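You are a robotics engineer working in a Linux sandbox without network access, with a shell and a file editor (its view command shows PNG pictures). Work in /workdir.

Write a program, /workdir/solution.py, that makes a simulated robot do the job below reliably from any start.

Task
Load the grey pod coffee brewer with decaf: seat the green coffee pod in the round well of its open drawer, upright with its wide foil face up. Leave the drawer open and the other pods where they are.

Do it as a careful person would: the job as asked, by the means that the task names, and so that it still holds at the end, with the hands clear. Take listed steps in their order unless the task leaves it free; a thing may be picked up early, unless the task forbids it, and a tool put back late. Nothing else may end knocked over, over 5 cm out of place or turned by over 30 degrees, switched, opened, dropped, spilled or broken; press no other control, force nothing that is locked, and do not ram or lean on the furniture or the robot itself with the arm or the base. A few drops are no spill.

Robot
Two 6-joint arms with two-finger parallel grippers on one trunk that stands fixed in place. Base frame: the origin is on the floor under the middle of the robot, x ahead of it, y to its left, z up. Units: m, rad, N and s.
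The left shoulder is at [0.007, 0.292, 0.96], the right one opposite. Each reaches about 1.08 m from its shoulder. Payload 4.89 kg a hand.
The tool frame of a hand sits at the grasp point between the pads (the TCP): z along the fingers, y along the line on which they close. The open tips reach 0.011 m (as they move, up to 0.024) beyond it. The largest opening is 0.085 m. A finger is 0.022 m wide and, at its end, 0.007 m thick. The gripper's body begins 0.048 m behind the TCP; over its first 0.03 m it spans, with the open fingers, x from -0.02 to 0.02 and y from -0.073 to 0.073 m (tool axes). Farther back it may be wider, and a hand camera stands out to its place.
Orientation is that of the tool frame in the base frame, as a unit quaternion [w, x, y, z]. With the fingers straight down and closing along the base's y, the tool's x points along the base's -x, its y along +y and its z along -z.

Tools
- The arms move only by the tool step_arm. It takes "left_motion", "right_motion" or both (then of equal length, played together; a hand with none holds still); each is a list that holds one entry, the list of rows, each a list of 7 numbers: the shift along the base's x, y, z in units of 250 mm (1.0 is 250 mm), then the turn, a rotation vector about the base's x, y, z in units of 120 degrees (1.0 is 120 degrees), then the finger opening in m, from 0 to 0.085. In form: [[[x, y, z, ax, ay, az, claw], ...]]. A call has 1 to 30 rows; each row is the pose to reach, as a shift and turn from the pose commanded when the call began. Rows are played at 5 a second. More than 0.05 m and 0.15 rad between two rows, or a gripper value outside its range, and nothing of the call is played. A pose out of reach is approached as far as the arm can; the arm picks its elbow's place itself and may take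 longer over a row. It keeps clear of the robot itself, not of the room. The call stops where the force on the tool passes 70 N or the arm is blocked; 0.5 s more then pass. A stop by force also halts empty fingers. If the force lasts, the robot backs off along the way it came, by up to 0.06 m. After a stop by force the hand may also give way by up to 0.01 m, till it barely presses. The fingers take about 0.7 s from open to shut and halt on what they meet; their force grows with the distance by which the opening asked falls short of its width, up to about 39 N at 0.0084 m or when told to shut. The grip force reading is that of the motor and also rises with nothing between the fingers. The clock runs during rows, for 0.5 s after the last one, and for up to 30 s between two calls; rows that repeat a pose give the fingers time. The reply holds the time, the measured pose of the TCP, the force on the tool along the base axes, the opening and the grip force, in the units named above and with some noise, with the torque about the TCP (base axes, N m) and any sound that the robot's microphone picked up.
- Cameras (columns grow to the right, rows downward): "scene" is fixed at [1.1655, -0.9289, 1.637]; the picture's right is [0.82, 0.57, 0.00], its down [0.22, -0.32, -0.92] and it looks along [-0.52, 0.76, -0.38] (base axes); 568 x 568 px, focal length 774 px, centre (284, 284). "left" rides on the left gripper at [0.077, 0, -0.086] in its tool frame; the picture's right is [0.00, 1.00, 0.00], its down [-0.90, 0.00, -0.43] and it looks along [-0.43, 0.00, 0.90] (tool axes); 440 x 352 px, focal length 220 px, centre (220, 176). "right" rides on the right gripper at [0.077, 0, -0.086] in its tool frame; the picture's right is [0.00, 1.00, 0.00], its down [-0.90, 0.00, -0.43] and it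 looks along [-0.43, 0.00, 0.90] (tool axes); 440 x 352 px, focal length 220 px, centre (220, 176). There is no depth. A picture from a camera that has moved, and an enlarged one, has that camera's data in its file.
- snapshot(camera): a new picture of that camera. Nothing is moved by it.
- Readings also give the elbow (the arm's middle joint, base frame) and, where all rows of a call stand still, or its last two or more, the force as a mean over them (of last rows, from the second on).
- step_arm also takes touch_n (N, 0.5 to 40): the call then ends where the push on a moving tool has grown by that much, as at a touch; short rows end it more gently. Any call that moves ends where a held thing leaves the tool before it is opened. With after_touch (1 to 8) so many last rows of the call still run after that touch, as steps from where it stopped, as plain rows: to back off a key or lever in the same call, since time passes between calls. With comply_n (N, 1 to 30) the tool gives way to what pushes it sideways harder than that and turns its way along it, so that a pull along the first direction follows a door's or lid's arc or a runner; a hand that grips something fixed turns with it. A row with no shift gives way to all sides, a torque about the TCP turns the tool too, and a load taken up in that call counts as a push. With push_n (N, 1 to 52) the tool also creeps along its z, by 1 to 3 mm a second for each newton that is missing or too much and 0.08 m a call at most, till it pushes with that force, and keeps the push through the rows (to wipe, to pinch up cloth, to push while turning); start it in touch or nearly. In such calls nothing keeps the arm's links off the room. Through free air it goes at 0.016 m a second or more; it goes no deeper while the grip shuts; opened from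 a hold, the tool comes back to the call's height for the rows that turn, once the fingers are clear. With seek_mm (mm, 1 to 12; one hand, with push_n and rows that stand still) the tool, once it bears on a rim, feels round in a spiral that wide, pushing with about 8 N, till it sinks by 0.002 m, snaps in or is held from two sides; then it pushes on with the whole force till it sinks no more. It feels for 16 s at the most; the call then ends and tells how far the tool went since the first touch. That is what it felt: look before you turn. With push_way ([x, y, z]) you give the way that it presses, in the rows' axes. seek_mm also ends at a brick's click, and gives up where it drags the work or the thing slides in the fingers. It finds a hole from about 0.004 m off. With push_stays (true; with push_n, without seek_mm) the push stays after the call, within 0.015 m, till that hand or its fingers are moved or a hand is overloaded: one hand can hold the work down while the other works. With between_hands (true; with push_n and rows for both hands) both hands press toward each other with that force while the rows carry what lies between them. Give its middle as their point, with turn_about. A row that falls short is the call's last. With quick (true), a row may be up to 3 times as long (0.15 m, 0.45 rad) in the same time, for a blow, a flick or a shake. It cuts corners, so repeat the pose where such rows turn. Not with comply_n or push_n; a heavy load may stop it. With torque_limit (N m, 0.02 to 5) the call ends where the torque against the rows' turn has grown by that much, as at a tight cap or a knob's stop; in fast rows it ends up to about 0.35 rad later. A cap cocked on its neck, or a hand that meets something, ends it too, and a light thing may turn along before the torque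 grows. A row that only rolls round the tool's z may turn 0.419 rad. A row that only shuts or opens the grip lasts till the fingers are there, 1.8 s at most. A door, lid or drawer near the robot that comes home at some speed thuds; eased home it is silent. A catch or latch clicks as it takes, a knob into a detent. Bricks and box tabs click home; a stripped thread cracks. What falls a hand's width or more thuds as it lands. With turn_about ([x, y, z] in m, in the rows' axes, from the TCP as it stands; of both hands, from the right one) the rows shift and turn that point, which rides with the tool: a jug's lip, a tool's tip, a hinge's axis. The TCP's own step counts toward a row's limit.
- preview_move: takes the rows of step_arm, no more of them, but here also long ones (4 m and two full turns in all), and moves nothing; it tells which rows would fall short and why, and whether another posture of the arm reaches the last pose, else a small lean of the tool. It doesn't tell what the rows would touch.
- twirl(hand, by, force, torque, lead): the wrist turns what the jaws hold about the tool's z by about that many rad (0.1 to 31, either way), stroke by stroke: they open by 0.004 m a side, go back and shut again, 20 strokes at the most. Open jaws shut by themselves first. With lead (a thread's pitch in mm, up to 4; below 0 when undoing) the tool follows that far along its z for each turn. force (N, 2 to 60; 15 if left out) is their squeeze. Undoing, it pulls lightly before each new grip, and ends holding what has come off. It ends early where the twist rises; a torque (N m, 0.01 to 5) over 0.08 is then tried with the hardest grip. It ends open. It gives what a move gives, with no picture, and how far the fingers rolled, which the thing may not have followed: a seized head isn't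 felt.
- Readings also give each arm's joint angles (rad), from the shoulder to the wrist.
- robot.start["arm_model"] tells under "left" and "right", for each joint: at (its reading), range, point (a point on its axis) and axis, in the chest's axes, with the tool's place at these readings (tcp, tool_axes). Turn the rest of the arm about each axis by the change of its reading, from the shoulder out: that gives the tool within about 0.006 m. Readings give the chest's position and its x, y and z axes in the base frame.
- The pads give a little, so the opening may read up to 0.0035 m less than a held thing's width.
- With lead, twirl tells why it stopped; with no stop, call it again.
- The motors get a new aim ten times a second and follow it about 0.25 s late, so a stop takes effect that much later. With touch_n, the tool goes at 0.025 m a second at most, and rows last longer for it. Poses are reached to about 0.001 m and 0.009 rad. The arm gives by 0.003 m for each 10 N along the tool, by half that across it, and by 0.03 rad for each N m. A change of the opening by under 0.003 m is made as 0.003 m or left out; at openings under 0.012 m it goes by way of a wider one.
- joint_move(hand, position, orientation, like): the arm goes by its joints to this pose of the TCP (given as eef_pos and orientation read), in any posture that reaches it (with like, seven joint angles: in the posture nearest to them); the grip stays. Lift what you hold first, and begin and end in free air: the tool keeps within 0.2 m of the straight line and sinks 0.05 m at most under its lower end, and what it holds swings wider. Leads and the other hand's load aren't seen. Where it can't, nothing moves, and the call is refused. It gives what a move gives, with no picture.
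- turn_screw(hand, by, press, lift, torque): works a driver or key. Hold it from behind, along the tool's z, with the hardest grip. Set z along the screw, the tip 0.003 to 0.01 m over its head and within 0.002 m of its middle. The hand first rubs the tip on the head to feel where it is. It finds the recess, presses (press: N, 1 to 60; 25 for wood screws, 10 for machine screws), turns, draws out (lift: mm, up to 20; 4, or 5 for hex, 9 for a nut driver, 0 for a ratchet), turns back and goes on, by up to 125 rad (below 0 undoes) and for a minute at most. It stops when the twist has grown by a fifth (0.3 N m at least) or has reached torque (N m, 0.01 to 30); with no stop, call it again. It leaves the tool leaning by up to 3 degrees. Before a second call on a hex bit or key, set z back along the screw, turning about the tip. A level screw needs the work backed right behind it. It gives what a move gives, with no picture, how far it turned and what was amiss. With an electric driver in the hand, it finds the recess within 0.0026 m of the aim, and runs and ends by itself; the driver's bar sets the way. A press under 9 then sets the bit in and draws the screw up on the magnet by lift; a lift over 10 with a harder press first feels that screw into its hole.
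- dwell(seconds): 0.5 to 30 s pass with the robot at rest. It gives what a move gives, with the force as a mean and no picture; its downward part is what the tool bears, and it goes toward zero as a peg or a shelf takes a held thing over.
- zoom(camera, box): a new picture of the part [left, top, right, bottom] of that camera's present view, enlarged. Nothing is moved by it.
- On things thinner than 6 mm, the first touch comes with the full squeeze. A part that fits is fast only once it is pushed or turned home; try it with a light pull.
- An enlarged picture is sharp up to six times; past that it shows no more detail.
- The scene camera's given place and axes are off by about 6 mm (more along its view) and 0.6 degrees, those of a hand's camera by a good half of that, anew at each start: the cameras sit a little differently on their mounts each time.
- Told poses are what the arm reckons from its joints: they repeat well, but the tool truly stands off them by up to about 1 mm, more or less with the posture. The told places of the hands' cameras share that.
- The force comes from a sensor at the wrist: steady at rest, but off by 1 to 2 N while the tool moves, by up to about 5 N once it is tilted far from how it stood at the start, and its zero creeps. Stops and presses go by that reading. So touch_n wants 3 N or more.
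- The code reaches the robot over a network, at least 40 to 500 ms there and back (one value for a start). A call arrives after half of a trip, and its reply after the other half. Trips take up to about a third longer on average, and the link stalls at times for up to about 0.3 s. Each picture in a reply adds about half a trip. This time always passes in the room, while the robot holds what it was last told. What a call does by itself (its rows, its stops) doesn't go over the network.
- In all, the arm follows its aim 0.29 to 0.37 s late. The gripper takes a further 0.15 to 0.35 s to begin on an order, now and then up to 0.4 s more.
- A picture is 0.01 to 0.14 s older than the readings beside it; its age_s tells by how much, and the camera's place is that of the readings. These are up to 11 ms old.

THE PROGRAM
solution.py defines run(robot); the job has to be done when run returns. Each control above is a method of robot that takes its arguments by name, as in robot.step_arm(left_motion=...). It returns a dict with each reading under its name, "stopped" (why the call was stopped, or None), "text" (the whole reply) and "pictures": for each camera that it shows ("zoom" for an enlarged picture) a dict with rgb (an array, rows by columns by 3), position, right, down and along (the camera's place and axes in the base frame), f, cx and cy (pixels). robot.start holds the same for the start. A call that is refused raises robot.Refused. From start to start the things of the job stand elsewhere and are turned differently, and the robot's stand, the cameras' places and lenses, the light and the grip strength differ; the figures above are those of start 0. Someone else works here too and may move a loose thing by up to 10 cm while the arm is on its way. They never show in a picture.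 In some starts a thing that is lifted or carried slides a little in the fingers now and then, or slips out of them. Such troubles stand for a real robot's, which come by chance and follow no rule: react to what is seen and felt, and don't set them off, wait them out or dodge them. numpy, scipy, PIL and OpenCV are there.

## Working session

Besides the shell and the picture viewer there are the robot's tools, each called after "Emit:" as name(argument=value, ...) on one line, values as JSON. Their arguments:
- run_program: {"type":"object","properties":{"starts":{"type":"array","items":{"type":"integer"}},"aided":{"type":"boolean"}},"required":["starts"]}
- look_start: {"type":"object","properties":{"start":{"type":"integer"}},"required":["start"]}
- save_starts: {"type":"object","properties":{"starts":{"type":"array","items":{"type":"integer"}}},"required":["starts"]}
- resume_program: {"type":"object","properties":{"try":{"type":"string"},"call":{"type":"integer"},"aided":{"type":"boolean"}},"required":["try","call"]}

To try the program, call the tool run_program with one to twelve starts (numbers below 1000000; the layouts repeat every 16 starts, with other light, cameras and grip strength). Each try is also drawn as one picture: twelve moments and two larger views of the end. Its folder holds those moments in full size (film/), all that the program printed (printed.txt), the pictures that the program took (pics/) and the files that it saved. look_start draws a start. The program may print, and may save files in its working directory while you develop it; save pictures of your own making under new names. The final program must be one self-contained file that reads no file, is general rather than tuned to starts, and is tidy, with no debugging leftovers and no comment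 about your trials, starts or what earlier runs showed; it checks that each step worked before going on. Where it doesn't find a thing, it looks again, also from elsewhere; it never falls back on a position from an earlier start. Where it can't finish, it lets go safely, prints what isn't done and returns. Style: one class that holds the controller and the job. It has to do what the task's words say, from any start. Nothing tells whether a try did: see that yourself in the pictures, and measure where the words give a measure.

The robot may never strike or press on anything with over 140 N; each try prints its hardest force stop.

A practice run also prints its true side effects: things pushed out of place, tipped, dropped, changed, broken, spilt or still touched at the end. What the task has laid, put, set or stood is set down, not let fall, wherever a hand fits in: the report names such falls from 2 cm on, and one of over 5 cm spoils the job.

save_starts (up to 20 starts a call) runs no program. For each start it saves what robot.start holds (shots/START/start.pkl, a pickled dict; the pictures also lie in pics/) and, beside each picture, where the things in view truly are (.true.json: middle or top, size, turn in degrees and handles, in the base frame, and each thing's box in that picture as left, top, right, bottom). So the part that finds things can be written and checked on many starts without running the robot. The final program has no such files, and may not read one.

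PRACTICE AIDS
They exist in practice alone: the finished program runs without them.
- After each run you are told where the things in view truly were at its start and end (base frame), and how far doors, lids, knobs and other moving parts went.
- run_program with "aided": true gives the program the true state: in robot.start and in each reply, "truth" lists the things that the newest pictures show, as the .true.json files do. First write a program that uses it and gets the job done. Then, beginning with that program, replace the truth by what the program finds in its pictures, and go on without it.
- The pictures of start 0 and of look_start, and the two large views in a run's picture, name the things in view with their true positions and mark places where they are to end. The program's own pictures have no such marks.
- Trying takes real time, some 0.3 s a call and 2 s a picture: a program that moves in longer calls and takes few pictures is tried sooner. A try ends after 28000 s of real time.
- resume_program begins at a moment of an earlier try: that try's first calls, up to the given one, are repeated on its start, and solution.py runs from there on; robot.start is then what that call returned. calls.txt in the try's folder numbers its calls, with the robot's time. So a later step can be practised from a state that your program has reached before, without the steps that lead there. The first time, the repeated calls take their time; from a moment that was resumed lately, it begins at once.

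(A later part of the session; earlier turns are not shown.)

Emit:
run_program(starts=[88,89,90,91,92,93,94,95,96,97])

```text
start 88: the program ran to its end; ended at 229 s after 139 calls; force stops 0; side effects: none; picture: runs/035_start88/film.png
truly, at the start (base frame, m): coffee pod middle [0.705, -0.187, 0.94], turned 157.0 degrees; large cup button middle [0.686, 0.267, 1.203], slid to -0.0 (shut 0.0, open 0.004); pod drawer middle [0.713, 0.159, 1.194], slid to 0.085 (shut 0.0, open 0.085); small cup button middle [0.699, 0.3, 1.203], slid to -0.0 (shut 0.0, open 0.004); wine glass middle [0.793, 0.228, 1.373], turned -135.0 degrees
truly, at the end (base frame, m): coffee pod middle [0.72, 0.18, 1.202], turned -96.0 degrees; pod seat top [0.72, 0.178, 1.182], turned -21.0 degrees
truly, parts that move: large cup button slides from 0 (shut) to 4 (open) mm: -0 at the start, -0 to -0 on the way, -0 at the end; pod drawer slides from 0 (shut) to 85 (open) mm: 85 at the start, 85 to 85 on the way, 85 at the end; small cup button slides from 0 (shut) to 4 (open) mm: -0 at the start, -0 to -0 on the way, -0 at the end; coffee drawer slides from 0 (shut) to 420 (open) mm: 0 at the start, 0 to 0 on the way, 0 at the end
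The pod slipped out of the fingers.
The pod slipped out of the fingers.
The green pod stands in the well, foil up.

start 89: the program ran to its end; ended at 67 s after 39 calls; force stops 0; side effects: none; picture: runs/035_start89/film.png
truly, at the start (base frame, m): coffee pod middle [0.35, -0.15, 0.94], turned 118.0 degrees; pod seat top [0.685, 0.066, 1.182], turned -66.0 degrees; pod drawer middle [0.666, 0.058, 1.194], slid to 0.085 (shut 0.0, open 0.085); wine glass middle [0.772, 0.05, 1.373], turned 180.0 degrees; large cup button middle [0.724, 0.153, 1.203], slid to -0.0 (shut 0.0, open 0.004); wine glass middle [0.775, -0.17, 1.373], turned 180.0 degrees; wine glass middle [0.765, -0.06, 1.373], turned 180.0 degrees; small cup button middle [0.756, 0.167, 1.203], slid to -0.0 (shut 0.0, open 0.004)
truly, at the end (base frame, m): coffee pod middle [0.688, 0.067, 1.202], turned -170.0 degrees; pod seat top [0.685, 0.066, 1.182], turned -66.0 degrees
truly, parts that move: pod drawer slides from 0 (shut) to 85 (open) mm: 85 at the start, 85 to 85 on the way, 85 at the end; large cup button slides from 0 (shut) to 4 (open) mm: -0 at the start, -0 to -0 on the way, -0 at the end; small cup button slides from 0 (shut) to 4 (open) mm: -0 at the start, -0 to -0 on the way, -0 at the end; coffee drawer slides from 0 (shut) to 420 (open) mm: 0 at the start, 0 to 0 on the way, 0 at the end
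The green pod stands in the well, foil up.

start 90: the program ran to its end; ended at 57 s after 39 calls; force stops 0; side effects: none; picture: runs/035_start90/film.png
truly, at the start (base frame, m): coffee pod middle [0.544, -0.238, 0.94], turned -167.0 degrees; pod seat top [0.635, 0.066, 1.182], turned -66.0 degrees; pod drawer middle [0.616, 0.058, 1.194], slid to 0.085 (shut 0.0, open 0.085); large cup button middle [0.674, 0.153, 1.203], slid to -0.0 (shut 0.0, open 0.004); wine glass middle [0.722, 0.05, 1.373], turned 180.0 degrees; wine glass middle [0.725, -0.17, 1.373], turned 180.0 degrees; small cup button middle [0.706, 0.167, 1.203], slid to -0.0 (shut 0.0, open 0.004); wine glass middle [0.715, -0.06, 1.373], turned 180.0 degrees; drinking glass middle [0.715, -0.24, 1.56], turned 180.0 degrees; drinking glass middle [0.725, -0.125, 1.56], turned 180.0 degrees; stoneware mug middle [0.76, -0.004, 1.546], turned -30.0 degrees
truly, at the end (base frame, m): coffee pod middle [0.636, 0.068, 1.202], turned 161.0 degrees; pod seat top [0.635, 0.066, 1.182], turned -66.0 degrees
truly, parts that move: pod drawer slides from 0 (shut) to 85 (open) mm: 85 at the start, 85 to 85 on the way, 85 at the end; large cup button slides from 0 (shut) to 4 (open) mm: -0 at the start, -0 to -0 on the way, -0 at the end; small cup button slides from 0 (shut) to 4 (open) mm: -0 at the start, -0 to -0 on the way, -0 at the end
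The green pod stands in the well, foil up.

start 91: the program ran to its end; ended at 80 s after 52 calls; force stops 0; side effects: none; picture: runs/035_start91/film.png
truly, at the start (base frame, m): coffee pod middle [0.371, -0.438, 0.94], turned -122.0 degrees; pod drawer middle [0.616, 0.108, 1.194], slid to 0.085 (shut 0.0, open 0.085); wine glass middle [0.722, 0.1, 1.373], turned 180.0 degrees; wine glass middle [0.715, -0.01, 1.373], turned 180.0 degrees; large cup button middle [0.674, 0.203, 1.203], slid to -0.0 (shut 0.0, open 0.004); wine glass middle [0.725, -0.12, 1.373], turned 180.0 degrees; small cup button middle [0.706, 0.217, 1.203], slid to -0.0 (shut 0.0, open 0.004); stoneware mug middle [0.76, 0.046, 1.546], turned -30.0 degrees; drinking glass middle [0.715, -0.31, 1.56], turned 180.0 degrees; drinking glass middle [0.725, -0.075, 1.56], turned 180.0 degrees; drinking glass middle [0.715, -0.19, 1.56], turned 180.0 degrees; wine glass middle [0.82, 0.1, 1.373], turned 180.0 degrees; coffee pod middle [0.45, -0.409, 0.94], turned 180.0 degrees
truly, at the end (base frame, m): coffee pod middle [0.638, 0.117, 1.202], turned 69.0 degrees; pod seat top [0.635, 0.116, 1.182], turned -66.0 degrees
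truly, parts that move: pod drawer slides from 0 (shut) to 85 (open) mm: 85 at the start, 85 to 85 on the way, 85 at the end; large cup button slides from 0 (shut) to 4 (open) mm: -0 at the start, -0 to -0 on the way, -0 at the end; small cup button slides from 0 (shut) to 4 (open) mm: -0 at the start, -0 to -0 on the way, -0 at the end; top cutlery drawer slides from 0 (shut) to 420 (open) mm: 0 at the start, 0 to 0 on the way, 0 at the end; coffee drawer slides from 0 (shut) to 420 (open) mm: 0 at the start, 0 to 0 on the way, 0 at the end
The pod is not where it was.
The green pod stands in the well, foil up.

start 92: the program ran to its end; ended at 58 s after 43 calls; force stops 0; side effects: none; picture: runs/035_start92/film.png
truly, at the start (base frame, m): coffee pod middle [0.595, -0.111, 0.94], turned 86.0 degrees; pod seat top [0.685, 0.066, 1.182], turned -66.0 degrees; pod drawer middle [0.666, 0.058, 1.194], slid to 0.085 (shut 0.0, open 0.085); large cup button middle [0.724, 0.153, 1.203], slid to -0.0 (shut 0.0, open 0.004); wine glass middle [0.775, -0.17, 1.373], turned 180.0 degrees; wine glass middle [0.772, 0.05, 1.373], turned 180.0 degrees; wine glass middle [0.765, -0.06, 1.373], turned 180.0 degrees
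truly, at the end (base frame, m): coffee pod middle [0.687, 0.067, 1.202], turned 94.0 degrees; pod seat top [0.685, 0.066, 1.182], turned -66.0 degrees
truly, parts that move: pod drawer slides from 0 (shut) to 85 (open) mm: 85 at the start, 85 to 85 on the way, 85 at the end; large cup button slides from 0 (shut) to 4 (open) mm: -0 at the start, -0 to -0 on the way, -0 at the end; small cup button slides from 0 (shut) to 4 (open) mm: -0 at the start, -0 to -0 on the way, -0 at the end
The green pod stands in the well, foil up.

start 93: the program ran to its end; ended at 57 s after 39 calls; force stops 0; side effects: none; picture: runs/035_start93/film.png
truly, at the start (base frame, m): coffee pod middle [0.626, -0.122, 0.94], turned -113.0 degrees; pod drawer middle [0.616, 0.108, 1.194], slid to 0.085 (shut 0.0, open 0.085); wine glass middle [0.722, 0.1, 1.373], turned 180.0 degrees; large cup button middle [0.674, 0.203, 1.203], slid to -0.0 (shut 0.0, open 0.004); wine glass middle [0.715, -0.01, 1.373], turned 180.0 degrees; small cup button middle [0.706, 0.217, 1.203], slid to -0.0 (shut 0.0, open 0.004); wine glass middle [0.725, -0.12, 1.373], turned 180.0 degrees; drinking glass middle [0.715, -0.19, 1.56], turned 180.0 degrees; stoneware mug middle [0.76, 0.046, 1.546], turned -30.0 degrees; drinking glass middle [0.725, -0.075, 1.56], turned 180.0 degrees; stoneware mug middle [0.763, 0.233, 1.546], turned -80.0 degrees; wine glass middle [0.82, 0.1, 1.373], turned 180.0 degrees
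truly, at the end (base frame, m): coffee pod middle [0.636, 0.117, 1.202], turned -84.0 degrees; pod seat top [0.635, 0.116, 1.182], turned -66.0 degrees
truly, parts that move: pod drawer slides from 0 (shut) to 85 (open) mm: 85 at the start, 85 to 85 on the way, 85 at the end; large cup button slides from 0 (shut) to 4 (open) mm: -0 at the start, -0 to -0 on the way, -0 at the end; small cup button slides from 0 (shut) to 4 (open) mm: -0 at the start, -0 to -0 on the way, -0 at the end; coffee drawer slides from 0 (shut) to 420 (open) mm: 0 at the start, 0 to 0 on the way, 0 at the end
The green pod stands in the well, foil up.

start 94: the program ran to its end; ended at 56 s after 39 calls; force stops 0; side effects: none; picture: runs/035_start94/film.png
truly, at the start (base frame, m): coffee pod middle [0.482, 0.024, 0.94], turned 14.0 degrees; pod seat top [0.685, 0.066, 1.182], turned -66.0 degrees; pod drawer middle [0.666, 0.058, 1.194], slid to 0.085 (shut 0.0, open 0.085); large cup button middle [0.724, 0.153, 1.203], slid to -0.0 (shut 0.0, open 0.004); wine glass middle [0.765, -0.06, 1.373], turned 180.0 degrees; wine glass middle [0.775, -0.17, 1.373], turned 180.0 degrees; wine glass middle [0.772, 0.05, 1.373], turned 180.0 degrees; small cup button middle [0.756, 0.167, 1.203], slid to -0.0 (shut 0.0, open 0.004)
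truly, at the end (base frame, m): coffee pod middle [0.687, 0.067, 1.202], turned 38.0 degrees; pod seat top [0.685, 0.066, 1.182], turned -66.0 degrees
truly, parts that move: pod drawer slides from 0 (shut) to 85 (open) mm: 85 at the start, 85 to 85 on the way, 85 at the end; large cup button slides from 0 (shut) to 4 (open) mm: -0 at the start, -0 to -0 on the way, -0 at the end; small cup button slides from 0 (shut) to 4 (open) mm: -0 at the start, -0 to -0 on the way, -0 at the end
The green pod stands in the well, foil up.

start 95: the program ran to its end; ended at 65 s after 43 calls; force stops 0; side effects: none; picture: runs/035_start95/film.png
truly, at the start (base frame, m): coffee pod middle [0.331, -0.101, 0.94], turned 141.0 degrees; pod seat top [0.635, 0.166, 1.182], turned -66.0 degrees; pod drawer middle [0.616, 0.158, 1.194], slid to 0.085 (shut 0.0, open 0.085); wine glass middle [0.725, -0.07, 1.373], turned 180.0 degrees; wine glass middle [0.722, 0.15, 1.373], turned 180.0 degrees; large cup button middle [0.674, 0.253, 1.203], slid to -0.0 (shut 0.0, open 0.004); wine glass middle [0.715, 0.04, 1.373], turned 180.0 degrees; drinking glass middle [0.715, -0.14, 1.56], turned 180.0 degrees; small cup button middle [0.706, 0.267, 1.203], slid to -0.0 (shut 0.0, open 0.004); drinking glass middle [0.725, -0.025, 1.56], turned 180.0 degrees; drinking glass middle [0.715, -0.26, 1.56], turned 180.0 degrees; stoneware mug middle [0.76, 0.096, 1.546], turned -30.0 degrees
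truly, at the end (base frame, m): coffee pod middle [0.636, 0.168, 1.202], turned -168.0 degrees; pod seat top [0.635, 0.167, 1.182], turned -66.0 degrees; pod drawer middle [0.616, 0.158, 1.194], slid to 0.085 (shut 0.0, open 0.085); large cup button middle [0.674, 0.253, 1.203], slid to -0.0 (shut 0.0, open 0.004)
truly, parts that move: pod drawer slides from 0 (shut) to 85 (open) mm: 85 at the start, 85 to 85 on the way, 85 at the end; large cup button slides from 0 (shut) to 4 (open) mm: -0 at the start, -0 to -0 on the way, -0 at the end; small cup button slides from 0 (shut) to 4 (open) mm: -0 at the start, -0 to -0 on the way, -0 at the end; coffee drawer slides from 0 (shut) to 420 (open) mm: 0 at the start, 0 to 0 on the way, 0 at the end
The green pod stands in the well, foil up.

start 96: the program ran to its end; ended at 78 s after 51 calls; force stops 0; side effects: none; picture: runs/035_start96/film.png
truly, at the start (base frame, m): coffee pod middle [0.768, -0.154, 0.94], turned 147.0 degrees; pod seat top [0.72, 0.178, 1.182], turned -21.0 degrees; large cup button middle [0.686, 0.267, 1.203], slid to -0.0 (shut 0.0, open 0.004); pod drawer middle [0.713, 0.159, 1.194], slid to 0.085 (shut 0.0, open 0.085); small cup button middle [0.699, 0.3, 1.203], slid to -0.0 (shut 0.0, open 0.004); wine glass middle [0.793, 0.228, 1.373], turned -135.0 degrees
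truly, at the end (base frame, m): coffee pod middle [0.72, 0.18, 1.202], turned -146.0 degrees; pod seat top [0.72, 0.178, 1.182], turned -21.0 degrees
truly, parts that move: large cup button slides from 0 (shut) to 4 (open) mm: -0 at the start, -0 to -0 on the way, -0 at the end; pod drawer slides from 0 (shut) to 85 (open) mm: 85 at the start, 85 to 85 on the way, 85 at the end; small cup button slides from 0 (shut) to 4 (open) mm: -0 at the start, -0 to -0 on the way, -0 at the end; coffee drawer slides from 0 (shut) to 420 (open) mm: 0 at the start, 0 to 0 on the way, 0 at the end
The pod is not where it was.
The green pod stands in the well, foil up.

start 97: the program ran to its end; ended at 58 s after 39 calls; force stops 0; side effects: none; picture: runs/035_start97/film.png
truly, at the start (base frame, m): coffee pod middle [0.47, -0.201, 0.94], turned 60.0 degrees; pod drawer middle [0.616, 0.058, 1.194], slid to 0.085 (shut 0.0, open 0.085); wine glass middle [0.722, 0.05, 1.373], turned 180.0 degrees; large cup button middle [0.674, 0.153, 1.203], slid to -0.0 (shut 0.0, open 0.004); wine glass middle [0.715, -0.06, 1.373], turned 180.0 degrees; small cup button middle [0.706, 0.167, 1.203], slid to -0.0 (shut 0.0, open 0.004); wine glass middle [0.725, -0.17, 1.373], turned 180.0 degrees; stoneware mug middle [0.76, -0.004, 1.546], turned -30.0 degrees; stoneware mug middle [0.763, 0.183, 1.546], turned -80.0 degrees; drinking glass middle [0.715, -0.24, 1.56], turned 180.0 degrees; wine glass middle [0.82, 0.05, 1.373], turned 180.0 degrees
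truly, at the end (base frame, m): coffee pod middle [0.636, 0.067, 1.202], turned 114.0 degrees; pod seat top [0.635, 0.066, 1.182], turned -66.0 degrees
truly, parts that move: pod drawer slides from 0 (shut) to 85 (open) mm: 85 at the start, 85 to 85 on the way, 85 at the end; large cup button slides from 0 (shut) to 4 (open) mm: -0 at the start, -0 to -0 on the way, -0 at the end; small cup button slides from 0 (shut) to 4 (open) mm: -0 at the start, -0 to -0 on the way, -0 at the end; coffee drawer slides from 0 (shut) to 420 (open) mm: 0 at the start, 0 to 0 on the way, 0 at the end
The green pod stands in the well, foil up.
```

Emit:
run_program(starts=[98,99,100,101,102,103,104,105,106,107])

```text
start 98: the program ran to its end; ended at 60 s after 43 calls; force stops 0; side effects: none; picture: runs/036_start98/film.png
truly, at the start (base frame, m): coffee pod middle [0.474, -0.077, 0.94], turned 60.0 degrees; pod drawer middle [0.616, 0.158, 1.194], slid to 0.085 (shut 0.0, open 0.085); wine glass middle [0.722, 0.15, 1.373], turned 180.0 degrees; wine glass middle [0.725, -0.07, 1.373], turned 180.0 degrees; wine glass middle [0.715, 0.04, 1.373], turned 180.0 degrees; large cup button middle [0.674, 0.253, 1.203], slid to -0.0 (shut 0.0, open 0.004); drinking glass middle [0.725, -0.025, 1.56], turned 180.0 degrees; small cup button middle [0.706, 0.267, 1.203], slid to -0.0 (shut 0.0, open 0.004); stoneware mug middle [0.76, 0.096, 1.546], turned -30.0 degrees
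truly, at the end (base frame, m): coffee pod middle [0.637, 0.166, 1.202], turned 79.0 degrees; pod drawer middle [0.616, 0.158, 1.194], slid to 0.085 (shut 0.0, open 0.085); large cup button middle [0.674, 0.253, 1.203], slid to -0.0 (shut 0.0, open 0.004)
truly, parts that move: pod drawer slides from 0 (shut) to 85 (open) mm: 85 at the start, 85 to 85 on the way, 85 at the end; large cup button slides from 0 (shut) to 4 (open) mm: -0 at the start, -0 to -0 on the way, -0 at the end; small cup button slides from 0 (shut) to 4 (open) mm: -0 at the start, -0 to -0 on the way, -0 at the end; coffee drawer slides from 0 (shut) to 420 (open) mm: 0 at the start, 0 to 0 on the way, 0 at the end
The green pod stands in the well, foil up.

start 99: the program ran to its end; ended at 61 s after 39 calls; force stops 0; side effects: none; picture: runs/036_start99/film.png
truly, at the start (base frame, m): coffee pod middle [0.674, -0.094, 0.94], turned -155.0 degrees; pod seat top [0.685, 0.117, 1.182], turned -66.0 degrees; pod drawer middle [0.666, 0.108, 1.194], slid to 0.085 (shut 0.0, open 0.085); wine glass middle [0.775, -0.12, 1.373], turned -180.0 degrees; wine glass middle [0.772, 0.1, 1.373], turned -180.0 degrees; large cup button middle [0.724, 0.204, 1.203], slid to -0.0 (shut 0.0, open 0.004); wine glass middle [0.765, -0.01, 1.373], turned -180.0 degrees; small cup button middle [0.756, 0.218, 1.203], slid to -0.0 (shut 0.0, open 0.004)
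truly, at the end (base frame, m): coffee pod middle [0.685, 0.117, 1.202], turned -133.0 degrees; pod seat top [0.685, 0.117, 1.182], turned -66.0 degrees
truly, parts that move: pod drawer slides from 0 (shut) to 85 (open) mm: 85 at the start, 84.9 to 85 on the way, 85 at the end; large cup button slides from 0 (shut) to 4 (open) mm: -0 at the start, -0 to -0 on the way, -0 at the end; small cup button slides from 0 (shut) to 4 (open) mm: -0 at the start, -0 to -0 on the way, -0 at the end
The green pod stands in the well, foil up.

start 100: the program ran to its end; ended at 75 s after 39 calls; force stops 0; side effects: none; picture: runs/036_start100/film.png
truly, at the start (base frame, m): coffee pod middle [0.372, -0.235, 0.94], turned -161.0 degrees; pod seat top [0.685, 0.116, 1.182], turned -66.0 degrees; pod drawer middle [0.666, 0.108, 1.194], slid to 0.085 (shut 0.0, open 0.085); wine glass middle [0.772, 0.1, 1.373], turned 180.0 degrees; large cup button middle [0.724, 0.203, 1.203], slid to -0.0 (shut 0.0, open 0.004); wine glass middle [0.775, -0.12, 1.373], turned 180.0 degrees; wine glass middle [0.765, -0.01, 1.373], turned 180.0 degrees; small cup button middle [0.756, 0.217, 1.203], slid to -0.0 (shut 0.0, open 0.004)
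truly, at the end (base frame, m): coffee pod middle [0.687, 0.114, 1.202], turned -83.0 degrees; pod seat top [0.685, 0.116, 1.182], turned -66.0 degrees
truly, parts that move: pod drawer slides from 0 (shut) to 85 (open) mm: 85 at the start, 85 to 85 on the way, 85 at the end; large cup button slides from 0 (shut) to 4 (open) mm: -0 at the start, -0 to -0 on the way, -0 at the end; small cup button slides from 0 (shut) to 4 (open) mm: -0 at the start, -0 to -0 on the way, -0 at the end; coffee drawer slides from 0 (shut) to 420 (open) mm: 0 at the start, 0 to 0 on the way, 0 at the end; top cutlery drawer slides from 0 (shut) to 420 (open) mm: 0 at the start, 0 to 0 on the way, 0 at the end
The green pod stands in the well, foil up.

start 101: the program ran to its end; ended at 53 s after 39 calls; force stops 0; side effects: none; picture: runs/036_start101/film.png
truly, at the start (base frame, m): coffee pod middle [0.396, -0.115, 0.94], turned -72.0 degrees; pod seat top [0.685, 0.116, 1.182], turned -66.0 degrees; pod drawer middle [0.666, 0.108, 1.194], slid to 0.085 (shut 0.0, open 0.085); large cup button middle [0.724, 0.203, 1.203], slid to -0.0 (shut 0.0, open 0.004); wine glass middle [0.775, -0.12, 1.373], turned 180.0 degrees; wine glass middle [0.772, 0.1, 1.373], turned 180.0 degrees; small cup button middle [0.756, 0.217, 1.203], slid to -0.0 (shut 0.0, open 0.004); wine glass middle [0.765, -0.01, 1.373], turned 180.0 degrees
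truly, at the end (base frame, m): coffee pod middle [0.688, 0.116, 1.202], turned -31.0 degrees; pod seat top [0.685, 0.116, 1.182], turned -66.0 degrees
truly, parts that move: pod drawer slides from 0 (shut) to 85 (open) mm: 85 at the start, 84.9 to 85 on the way, 85 at the end; large cup button slides from 0 (shut) to 4 (open) mm: -0 at the start, -0 to -0 on the way, -0 at the end; small cup button slides from 0 (shut) to 4 (open) mm: -0 at the start, -0 to -0 on the way, -0 at the end; coffee drawer slides from 0 (shut) to 420 (open) mm: 0 at the start, 0 to 0 on the way, 0 at the end
The green pod stands in the well, foil up.

start 102: the program ran to its end; ended at 55 s after 39 calls; force stops 0; side effects: none; picture: runs/036_start102/film.png
truly, at the start (base frame, m): coffee pod middle [0.539, -0.146, 0.94], turned -131.0 degrees; pod seat top [0.635, 0.116, 1.182], turned -66.0 degrees; pod drawer middle [0.616, 0.108, 1.194], slid to 0.085 (shut 0.0, open 0.085); wine glass middle [0.725, -0.12, 1.373], turned 180.0 degrees; wine glass middle [0.722, 0.1, 1.373], turned 180.0 degrees; wine glass middle [0.715, -0.01, 1.373], turned 180.0 degrees; large cup button middle [0.674, 0.203, 1.203], slid to -0.0 (shut 0.0, open 0.004); drinking glass middle [0.715, -0.19, 1.56], turned 180.0 degrees; drinking glass middle [0.725, -0.075, 1.56], turned 180.0 degrees; small cup button middle [0.706, 0.217, 1.203], slid to -0.0 (shut 0.0, open 0.004); stoneware mug middle [0.76, 0.046, 1.546], turned -30.0 degrees
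truly, at the end (base frame, m): coffee pod middle [0.637, 0.118, 1.202], turned -111.0 degrees; pod seat top [0.635, 0.116, 1.182], turned -66.0 degrees
truly, parts that move: pod drawer slides from 0 (shut) to 85 (open) mm: 85 at the start, 85 to 85 on the way, 85 at the end; large cup button slides from 0 (shut) to 4 (open) mm: -0 at the start, -0 to -0 on the way, -0 at the end; small cup button slides from 0 (shut) to 4 (open) mm: -0 at the start, -0 to -0 on the way, -0 at the end
The green pod stands in the well, foil up.

start 103: the program ran to its end; ended at 60 s after 39 calls; force stops 0; side effects: none; picture: runs/036_start103/film.png
truly, at the start (base frame, m): coffee pod middle [0.303, -0.231, 0.94], turned 127.0 degrees; pod seat top [0.635, 0.116, 1.182], turned -66.0 degrees; pod drawer middle [0.616, 0.108, 1.194], slid to 0.085 (shut 0.0, open 0.085); wine glass middle [0.722, 0.1, 1.373], turned 180.0 degrees; wine glass middle [0.715, -0.01, 1.373], turned 180.0 degrees; large cup button middle [0.674, 0.203, 1.203], slid to -0.0 (shut 0.0, open 0.004); wine glass middle [0.725, -0.12, 1.373], turned 180.0 degrees; small cup button middle [0.706, 0.217, 1.203], slid to -0.0 (shut 0.0, open 0.004); coffee pod middle [0.45, -0.204, 0.94], turned 180.0 degrees
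truly, at the end (base frame, m): coffee pod middle [0.637, 0.118, 1.202], turned -140.0 degrees; pod seat top [0.635, 0.116, 1.182], turned -66.0 degrees
truly, parts that move: pod drawer slides from 0 (shut) to 85 (open) mm: 85 at the start, 85 to 85 on the way, 85 at the end; large cup button slides from 0 (shut) to 4 (open) mm: -0 at the start, -0 to -0 on the way, -0 at the end; small cup button slides from 0 (shut) to 4 (open) mm: -0 at the start, -0 to -0 on the way, -0 at the end; coffee drawer slides from 0 (shut) to 420 (open) mm: 0 at the start, 0 to 0 on the way, 0 at the end; top cutlery drawer slides from 0 (shut) to 420 (open) mm: 0 at the start, 0 to 0 on the way, 0 at the end
The green pod stands in the well, foil up.

start 104: the program ran to its end; ended at 65 s after 43 calls; force stops 0; side effects: none; picture: runs/036_start104/film.png
truly, at the start (base frame, m): coffee pod middle [0.705, -0.187, 0.94], turned 157.0 degrees; pod seat top [0.72, 0.178, 1.182], turned -21.0 degrees; large cup button middle [0.686, 0.267, 1.203], slid to -0.0 (shut 0.0, open 0.004); pod drawer middle [0.713, 0.159, 1.194], slid to 0.085 (shut 0.0, open 0.085); small cup button middle [0.699, 0.3, 1.203], slid to -0.0 (shut 0.0, open 0.004); stoneware mug middle [0.728, 0.351, 1.546], turned -35.0 degrees; wine glass middle [0.793, 0.228, 1.373], turned -135.0 degrees
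truly, at the end (base frame, m): coffee pod middle [0.717, 0.178, 1.202], turned -92.0 degrees; pod seat top [0.72, 0.178, 1.182], turned -21.0 degrees
truly, parts that move: large cup button slides from 0 (shut) to 4 (open) mm: -0 at the start, -0 to -0 on the way, -0 at the end; pod drawer slides from 0 (shut) to 85 (open) mm: 85 at the start, 85 to 85 on the way, 85 at the end; small cup button slides from 0 (shut) to 4 (open) mm: -0 at the start, -0 to -0 on the way, -0 at the end; coffee drawer slides from 0 (shut) to 420 (open) mm: 0 at the start, 0 to 0 on the way, 0 at the end
The green pod stands in the well, foil up.

start 105: the program ran to its end; ended at 56 s after 39 calls; force stops 0; side effects: none; picture: runs/036_start105/film.png
truly, at the start (base frame, m): coffee pod middle [0.35, -0.15, 0.94], turned 118.0 degrees; pod drawer middle [0.666, 0.058, 1.194], slid to 0.085 (shut 0.0, open 0.085); large cup button middle [0.724, 0.154, 1.203], slid to -0.0 (shut 0.0, open 0.004); wine glass middle [0.772, 0.05, 1.373], turned -180.0 degrees; wine glass middle [0.765, -0.06, 1.373], turned -180.0 degrees
truly, at the end (base frame, m): coffee pod middle [0.688, 0.067, 1.202], turned -174.0 degrees
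truly, parts that move: pod drawer slides from 0 (shut) to 85 (open) mm: 85 at the start, 85 to 85 on the way, 85 at the end; large cup button slides from 0 (shut) to 4 (open) mm: -0 at the start, -0 to -0 on the way, -0 at the end; coffee drawer slides from 0 (shut) to 420 (open) mm: 0 at the start, 0 to 0 on the way, 0 at the end; small cup button slides from 0 (shut) to 4 (open) mm: -0 at the start, -0 to -0 on the way, -0 at the end
The green pod stands in the well, foil up.

start 106: the program ran to its end; ended at 83 s after 49 calls; force stops 0; side effects: none; picture: runs/036_start106/film.png
truly, at the start (base frame, m): coffee pod middle [0.544, -0.238, 0.94], turned -167.0 degrees; pod drawer middle [0.616, 0.058, 1.194], slid to 0.085 (shut 0.0, open 0.085); wine glass middle [0.722, 0.05, 1.373], turned 180.0 degrees; large cup button middle [0.674, 0.153, 1.203], slid to -0.0 (shut 0.0, open 0.004); wine glass middle [0.715, -0.06, 1.373], turned 180.0 degrees; small cup button middle [0.706, 0.167, 1.203], slid to -0.0 (shut 0.0, open 0.004); wine glass middle [0.725, -0.17, 1.373], turned 180.0 degrees; drinking glass middle [0.715, -0.24, 1.56], turned 180.0 degrees; stoneware mug middle [0.76, -0.004, 1.546], turned -30.0 degrees; drinking glass middle [0.725, -0.125, 1.56], turned 180.0 degrees; stoneware mug middle [0.763, 0.183, 1.546], turned -80.0 degrees; wine glass middle [0.82, 0.05, 1.373], turned 180.0 degrees
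truly, at the end (base frame, m): coffee pod middle [0.637, 0.066, 1.202], turned -162.0 degrees
truly, parts that move: pod drawer slides from 0 (shut) to 85 (open) mm: 85 at the start, 85 to 85 on the way, 85 at the end; large cup button slides from 0 (shut) to 4 (open) mm: -0 at the start, -0 to -0 on the way, -0 at the end; small cup button slides from 0 (shut) to 4 (open) mm: -0 at the start, -0 to -0 on the way, -0 at the end; coffee drawer slides from 0 (shut) to 420 (open) mm: 0 at the start, 0 to 0 on the way, 0 at the end
The pod is not where it was.
The green pod stands in the well, foil up.

start 107: the program ran to its end; ended at 73 s after 40 calls; force stops 0; side effects: none; picture: runs/036_start107/film.png
truly, at the start (base frame, m): coffee pod middle [0.371, -0.438, 0.94], turned -122.0 degrees; pod seat top [0.635, 0.116, 1.182], turned -66.0 degrees; pod drawer middle [0.616, 0.108, 1.194], slid to 0.085 (shut 0.0, open 0.085); wine glass middle [0.715, -0.01, 1.373], turned 180.0 degrees; wine glass middle [0.722, 0.1, 1.373], turned 180.0 degrees; wine glass middle [0.725, -0.12, 1.373], turned 180.0 degrees; large cup button middle [0.674, 0.203, 1.203], slid to -0.0 (shut 0.0, open 0.004); small cup button middle [0.706, 0.217, 1.203], slid to -0.0 (shut 0.0, open 0.004); drinking glass middle [0.715, -0.19, 1.56], turned 180.0 degrees
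truly, at the end (base frame, m): coffee pod middle [0.637, 0.115, 1.202], turned 33.0 degrees; pod seat top [0.635, 0.116, 1.182], turned -66.0 degrees
truly, parts that move: pod drawer slides from 0 (shut) to 85 (open) mm: 85 at the start, 85 to 85 on the way, 85 at the end; large cup button slides from 0 (shut) to 4 (open) mm: -0 at the start, -0 to -0 on the way, -0 at the end; small cup button slides from 0 (shut) to 4 (open) mm: -0 at the start, -0 to -0 on the way, -0 at the end
The green pod stands in the well, foil up.
```

```bash
cd /workdir && python3 - <<'E'
import cv2,numpy as np,glob
tiles=[]
for s in range(88,108):
    d=glob.glob('/workdir/runs/03[56]_start%d'%s)[0]
    fs=sorted(glob.glob(d+'/pics/*_right.png')+glob.glob(d+'/pics/*_left.png'))
    im=cv2.imread(fs[-1])[30:250,110:330]
    im=cv2.resize(im,(260,260),interpolation=cv2.INTER_CUBIC); cv2.putText(im,str(s),(5,22),0,0.8,(0,255,255),2); tiles.append(im)
cv2.imwrite('/tmp/ends.png',np.vstack([np.hstack(tiles[i:i+5]) for i in range(0,20,5)]))
E
cmp solution.py dev/main.py && cmp solution.py runs/036_start107/solution.py && echo same; for d in runs/035_* runs/036_*; do echo -n "$(basename $d): "; tr '\n' '|' < $d/printed.txt; echo; done
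```

```text
same
035_start88: The pod slipped out of the fingers.|The pod slipped out of the fingers.|The green pod stands in the well, foil up.|
035_start89: The green pod stands in the well, foil up.|
035_start90: The green pod stands in the well, foil up.|
035_start91: The pod is not where it was.|The green pod stands in the well, foil up.|
035_start92: The green pod stands in the well, foil up.|
035_start93: The green pod stands in the well, foil up.|
035_start94: The green pod stands in the well, foil up.|
035_start95: The green pod stands in the well, foil up.|
035_start96: The pod is not where it was.|The green pod stands in the well, foil up.|
035_start97: The green pod stands in the well, foil up.|
036_start100: The green pod stands in the well, foil up.|
036_start101: The green pod stands in the well, foil up.|
036_start102: The green pod stands in the well, foil up.|
036_start103: The green pod stands in the well, foil up.|
036_start104: The green pod stands in the well, foil up.|
036_start105: The green pod stands in the well, foil up.|
036_start106: The pod is not where it was.|The green pod stands in the well, foil up.|
036_start107: The green pod stands in the well, foil up.|
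036_start98: The green pod stands in the well, foil up.|
036_start99: The green pod stands in the well, foil up.|
```

View /tmp/ends.png

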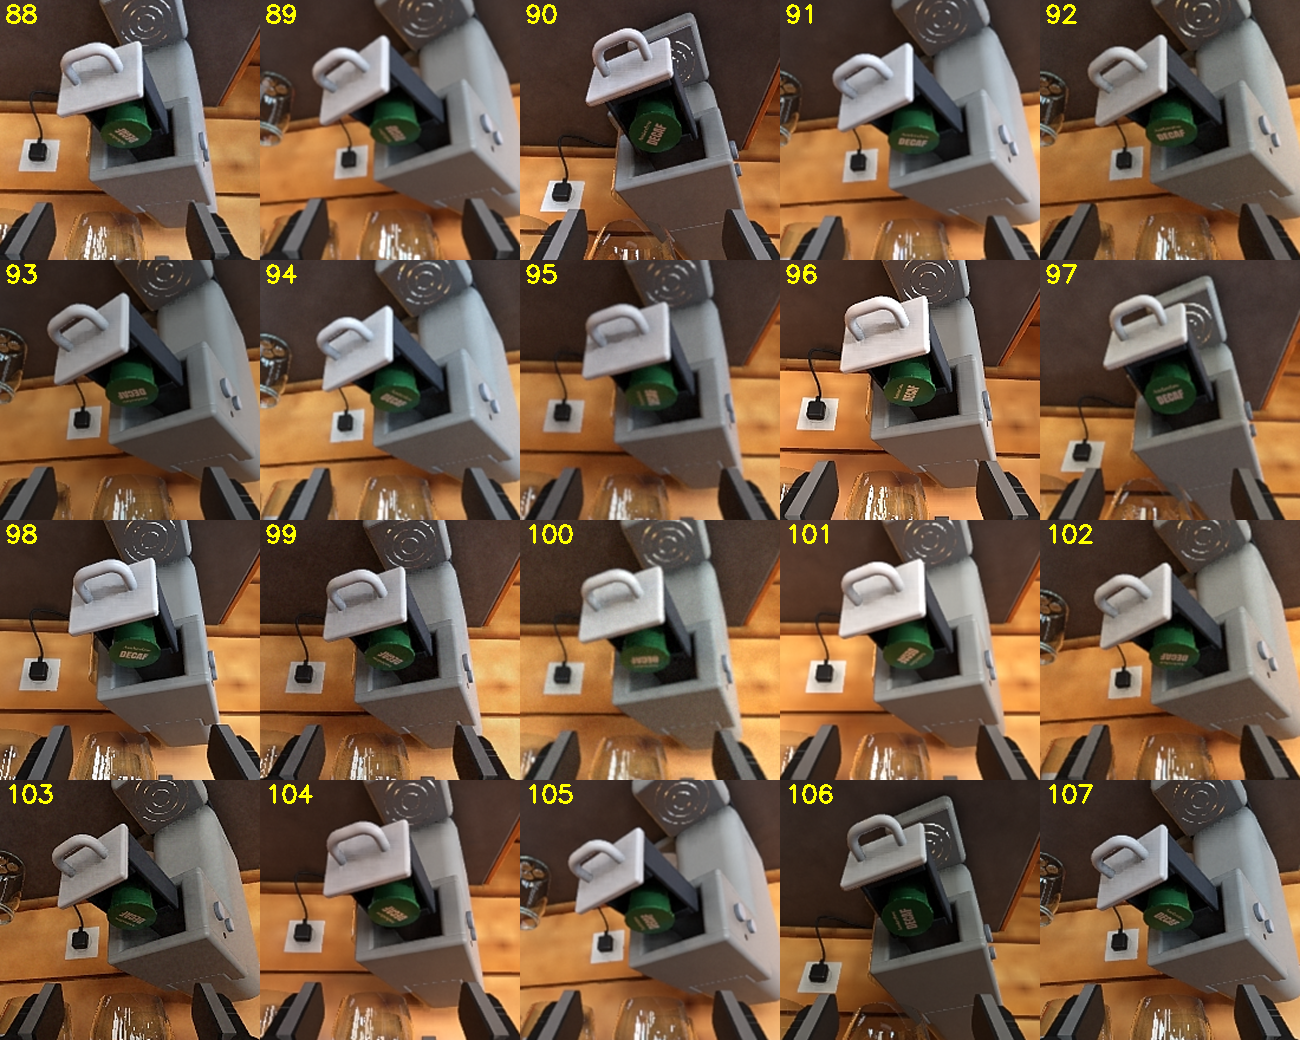

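View /workdir/runs/035_start88/film.png

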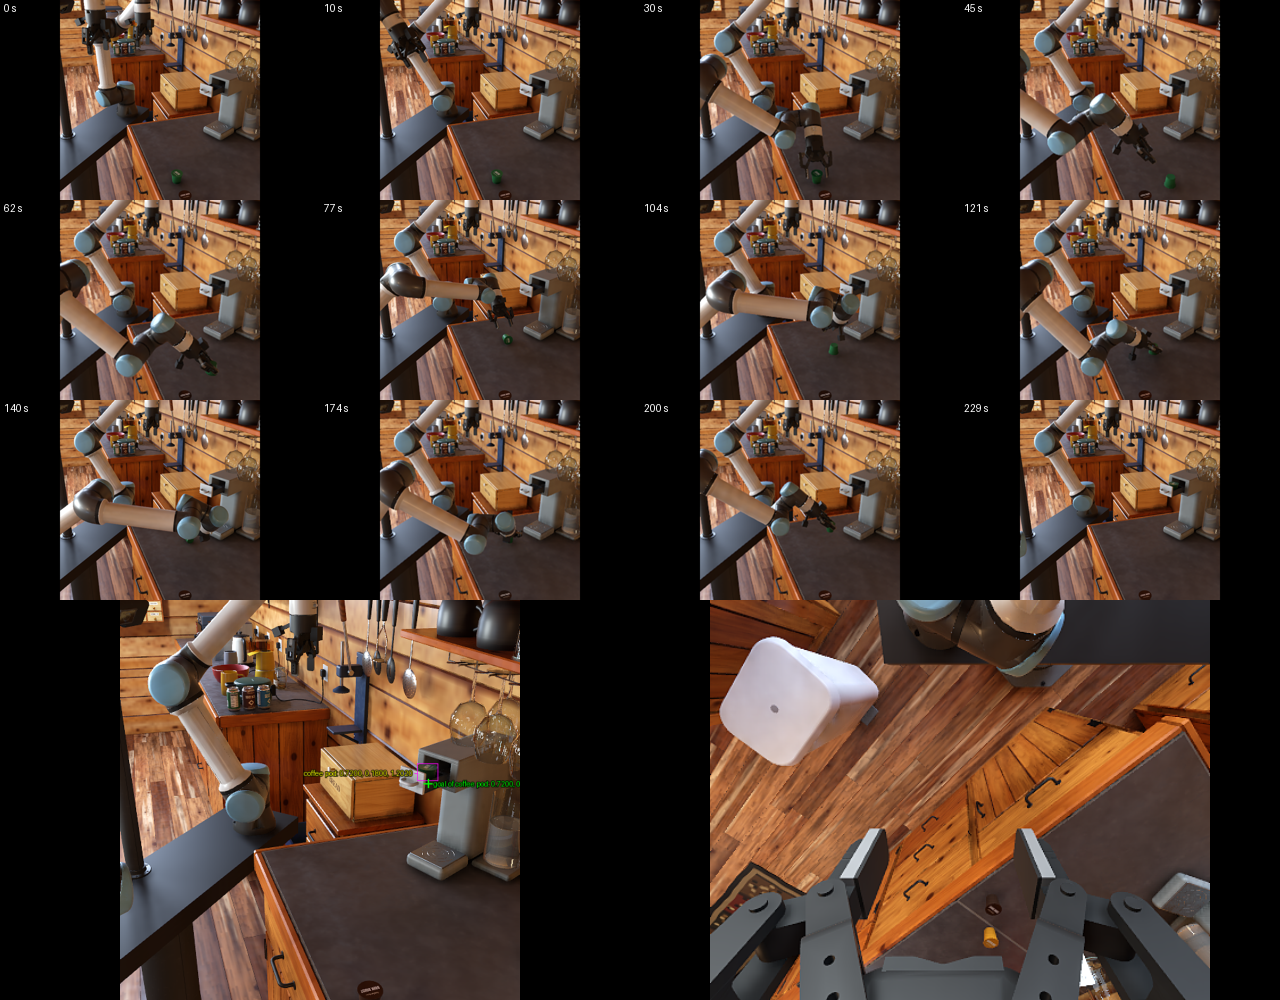

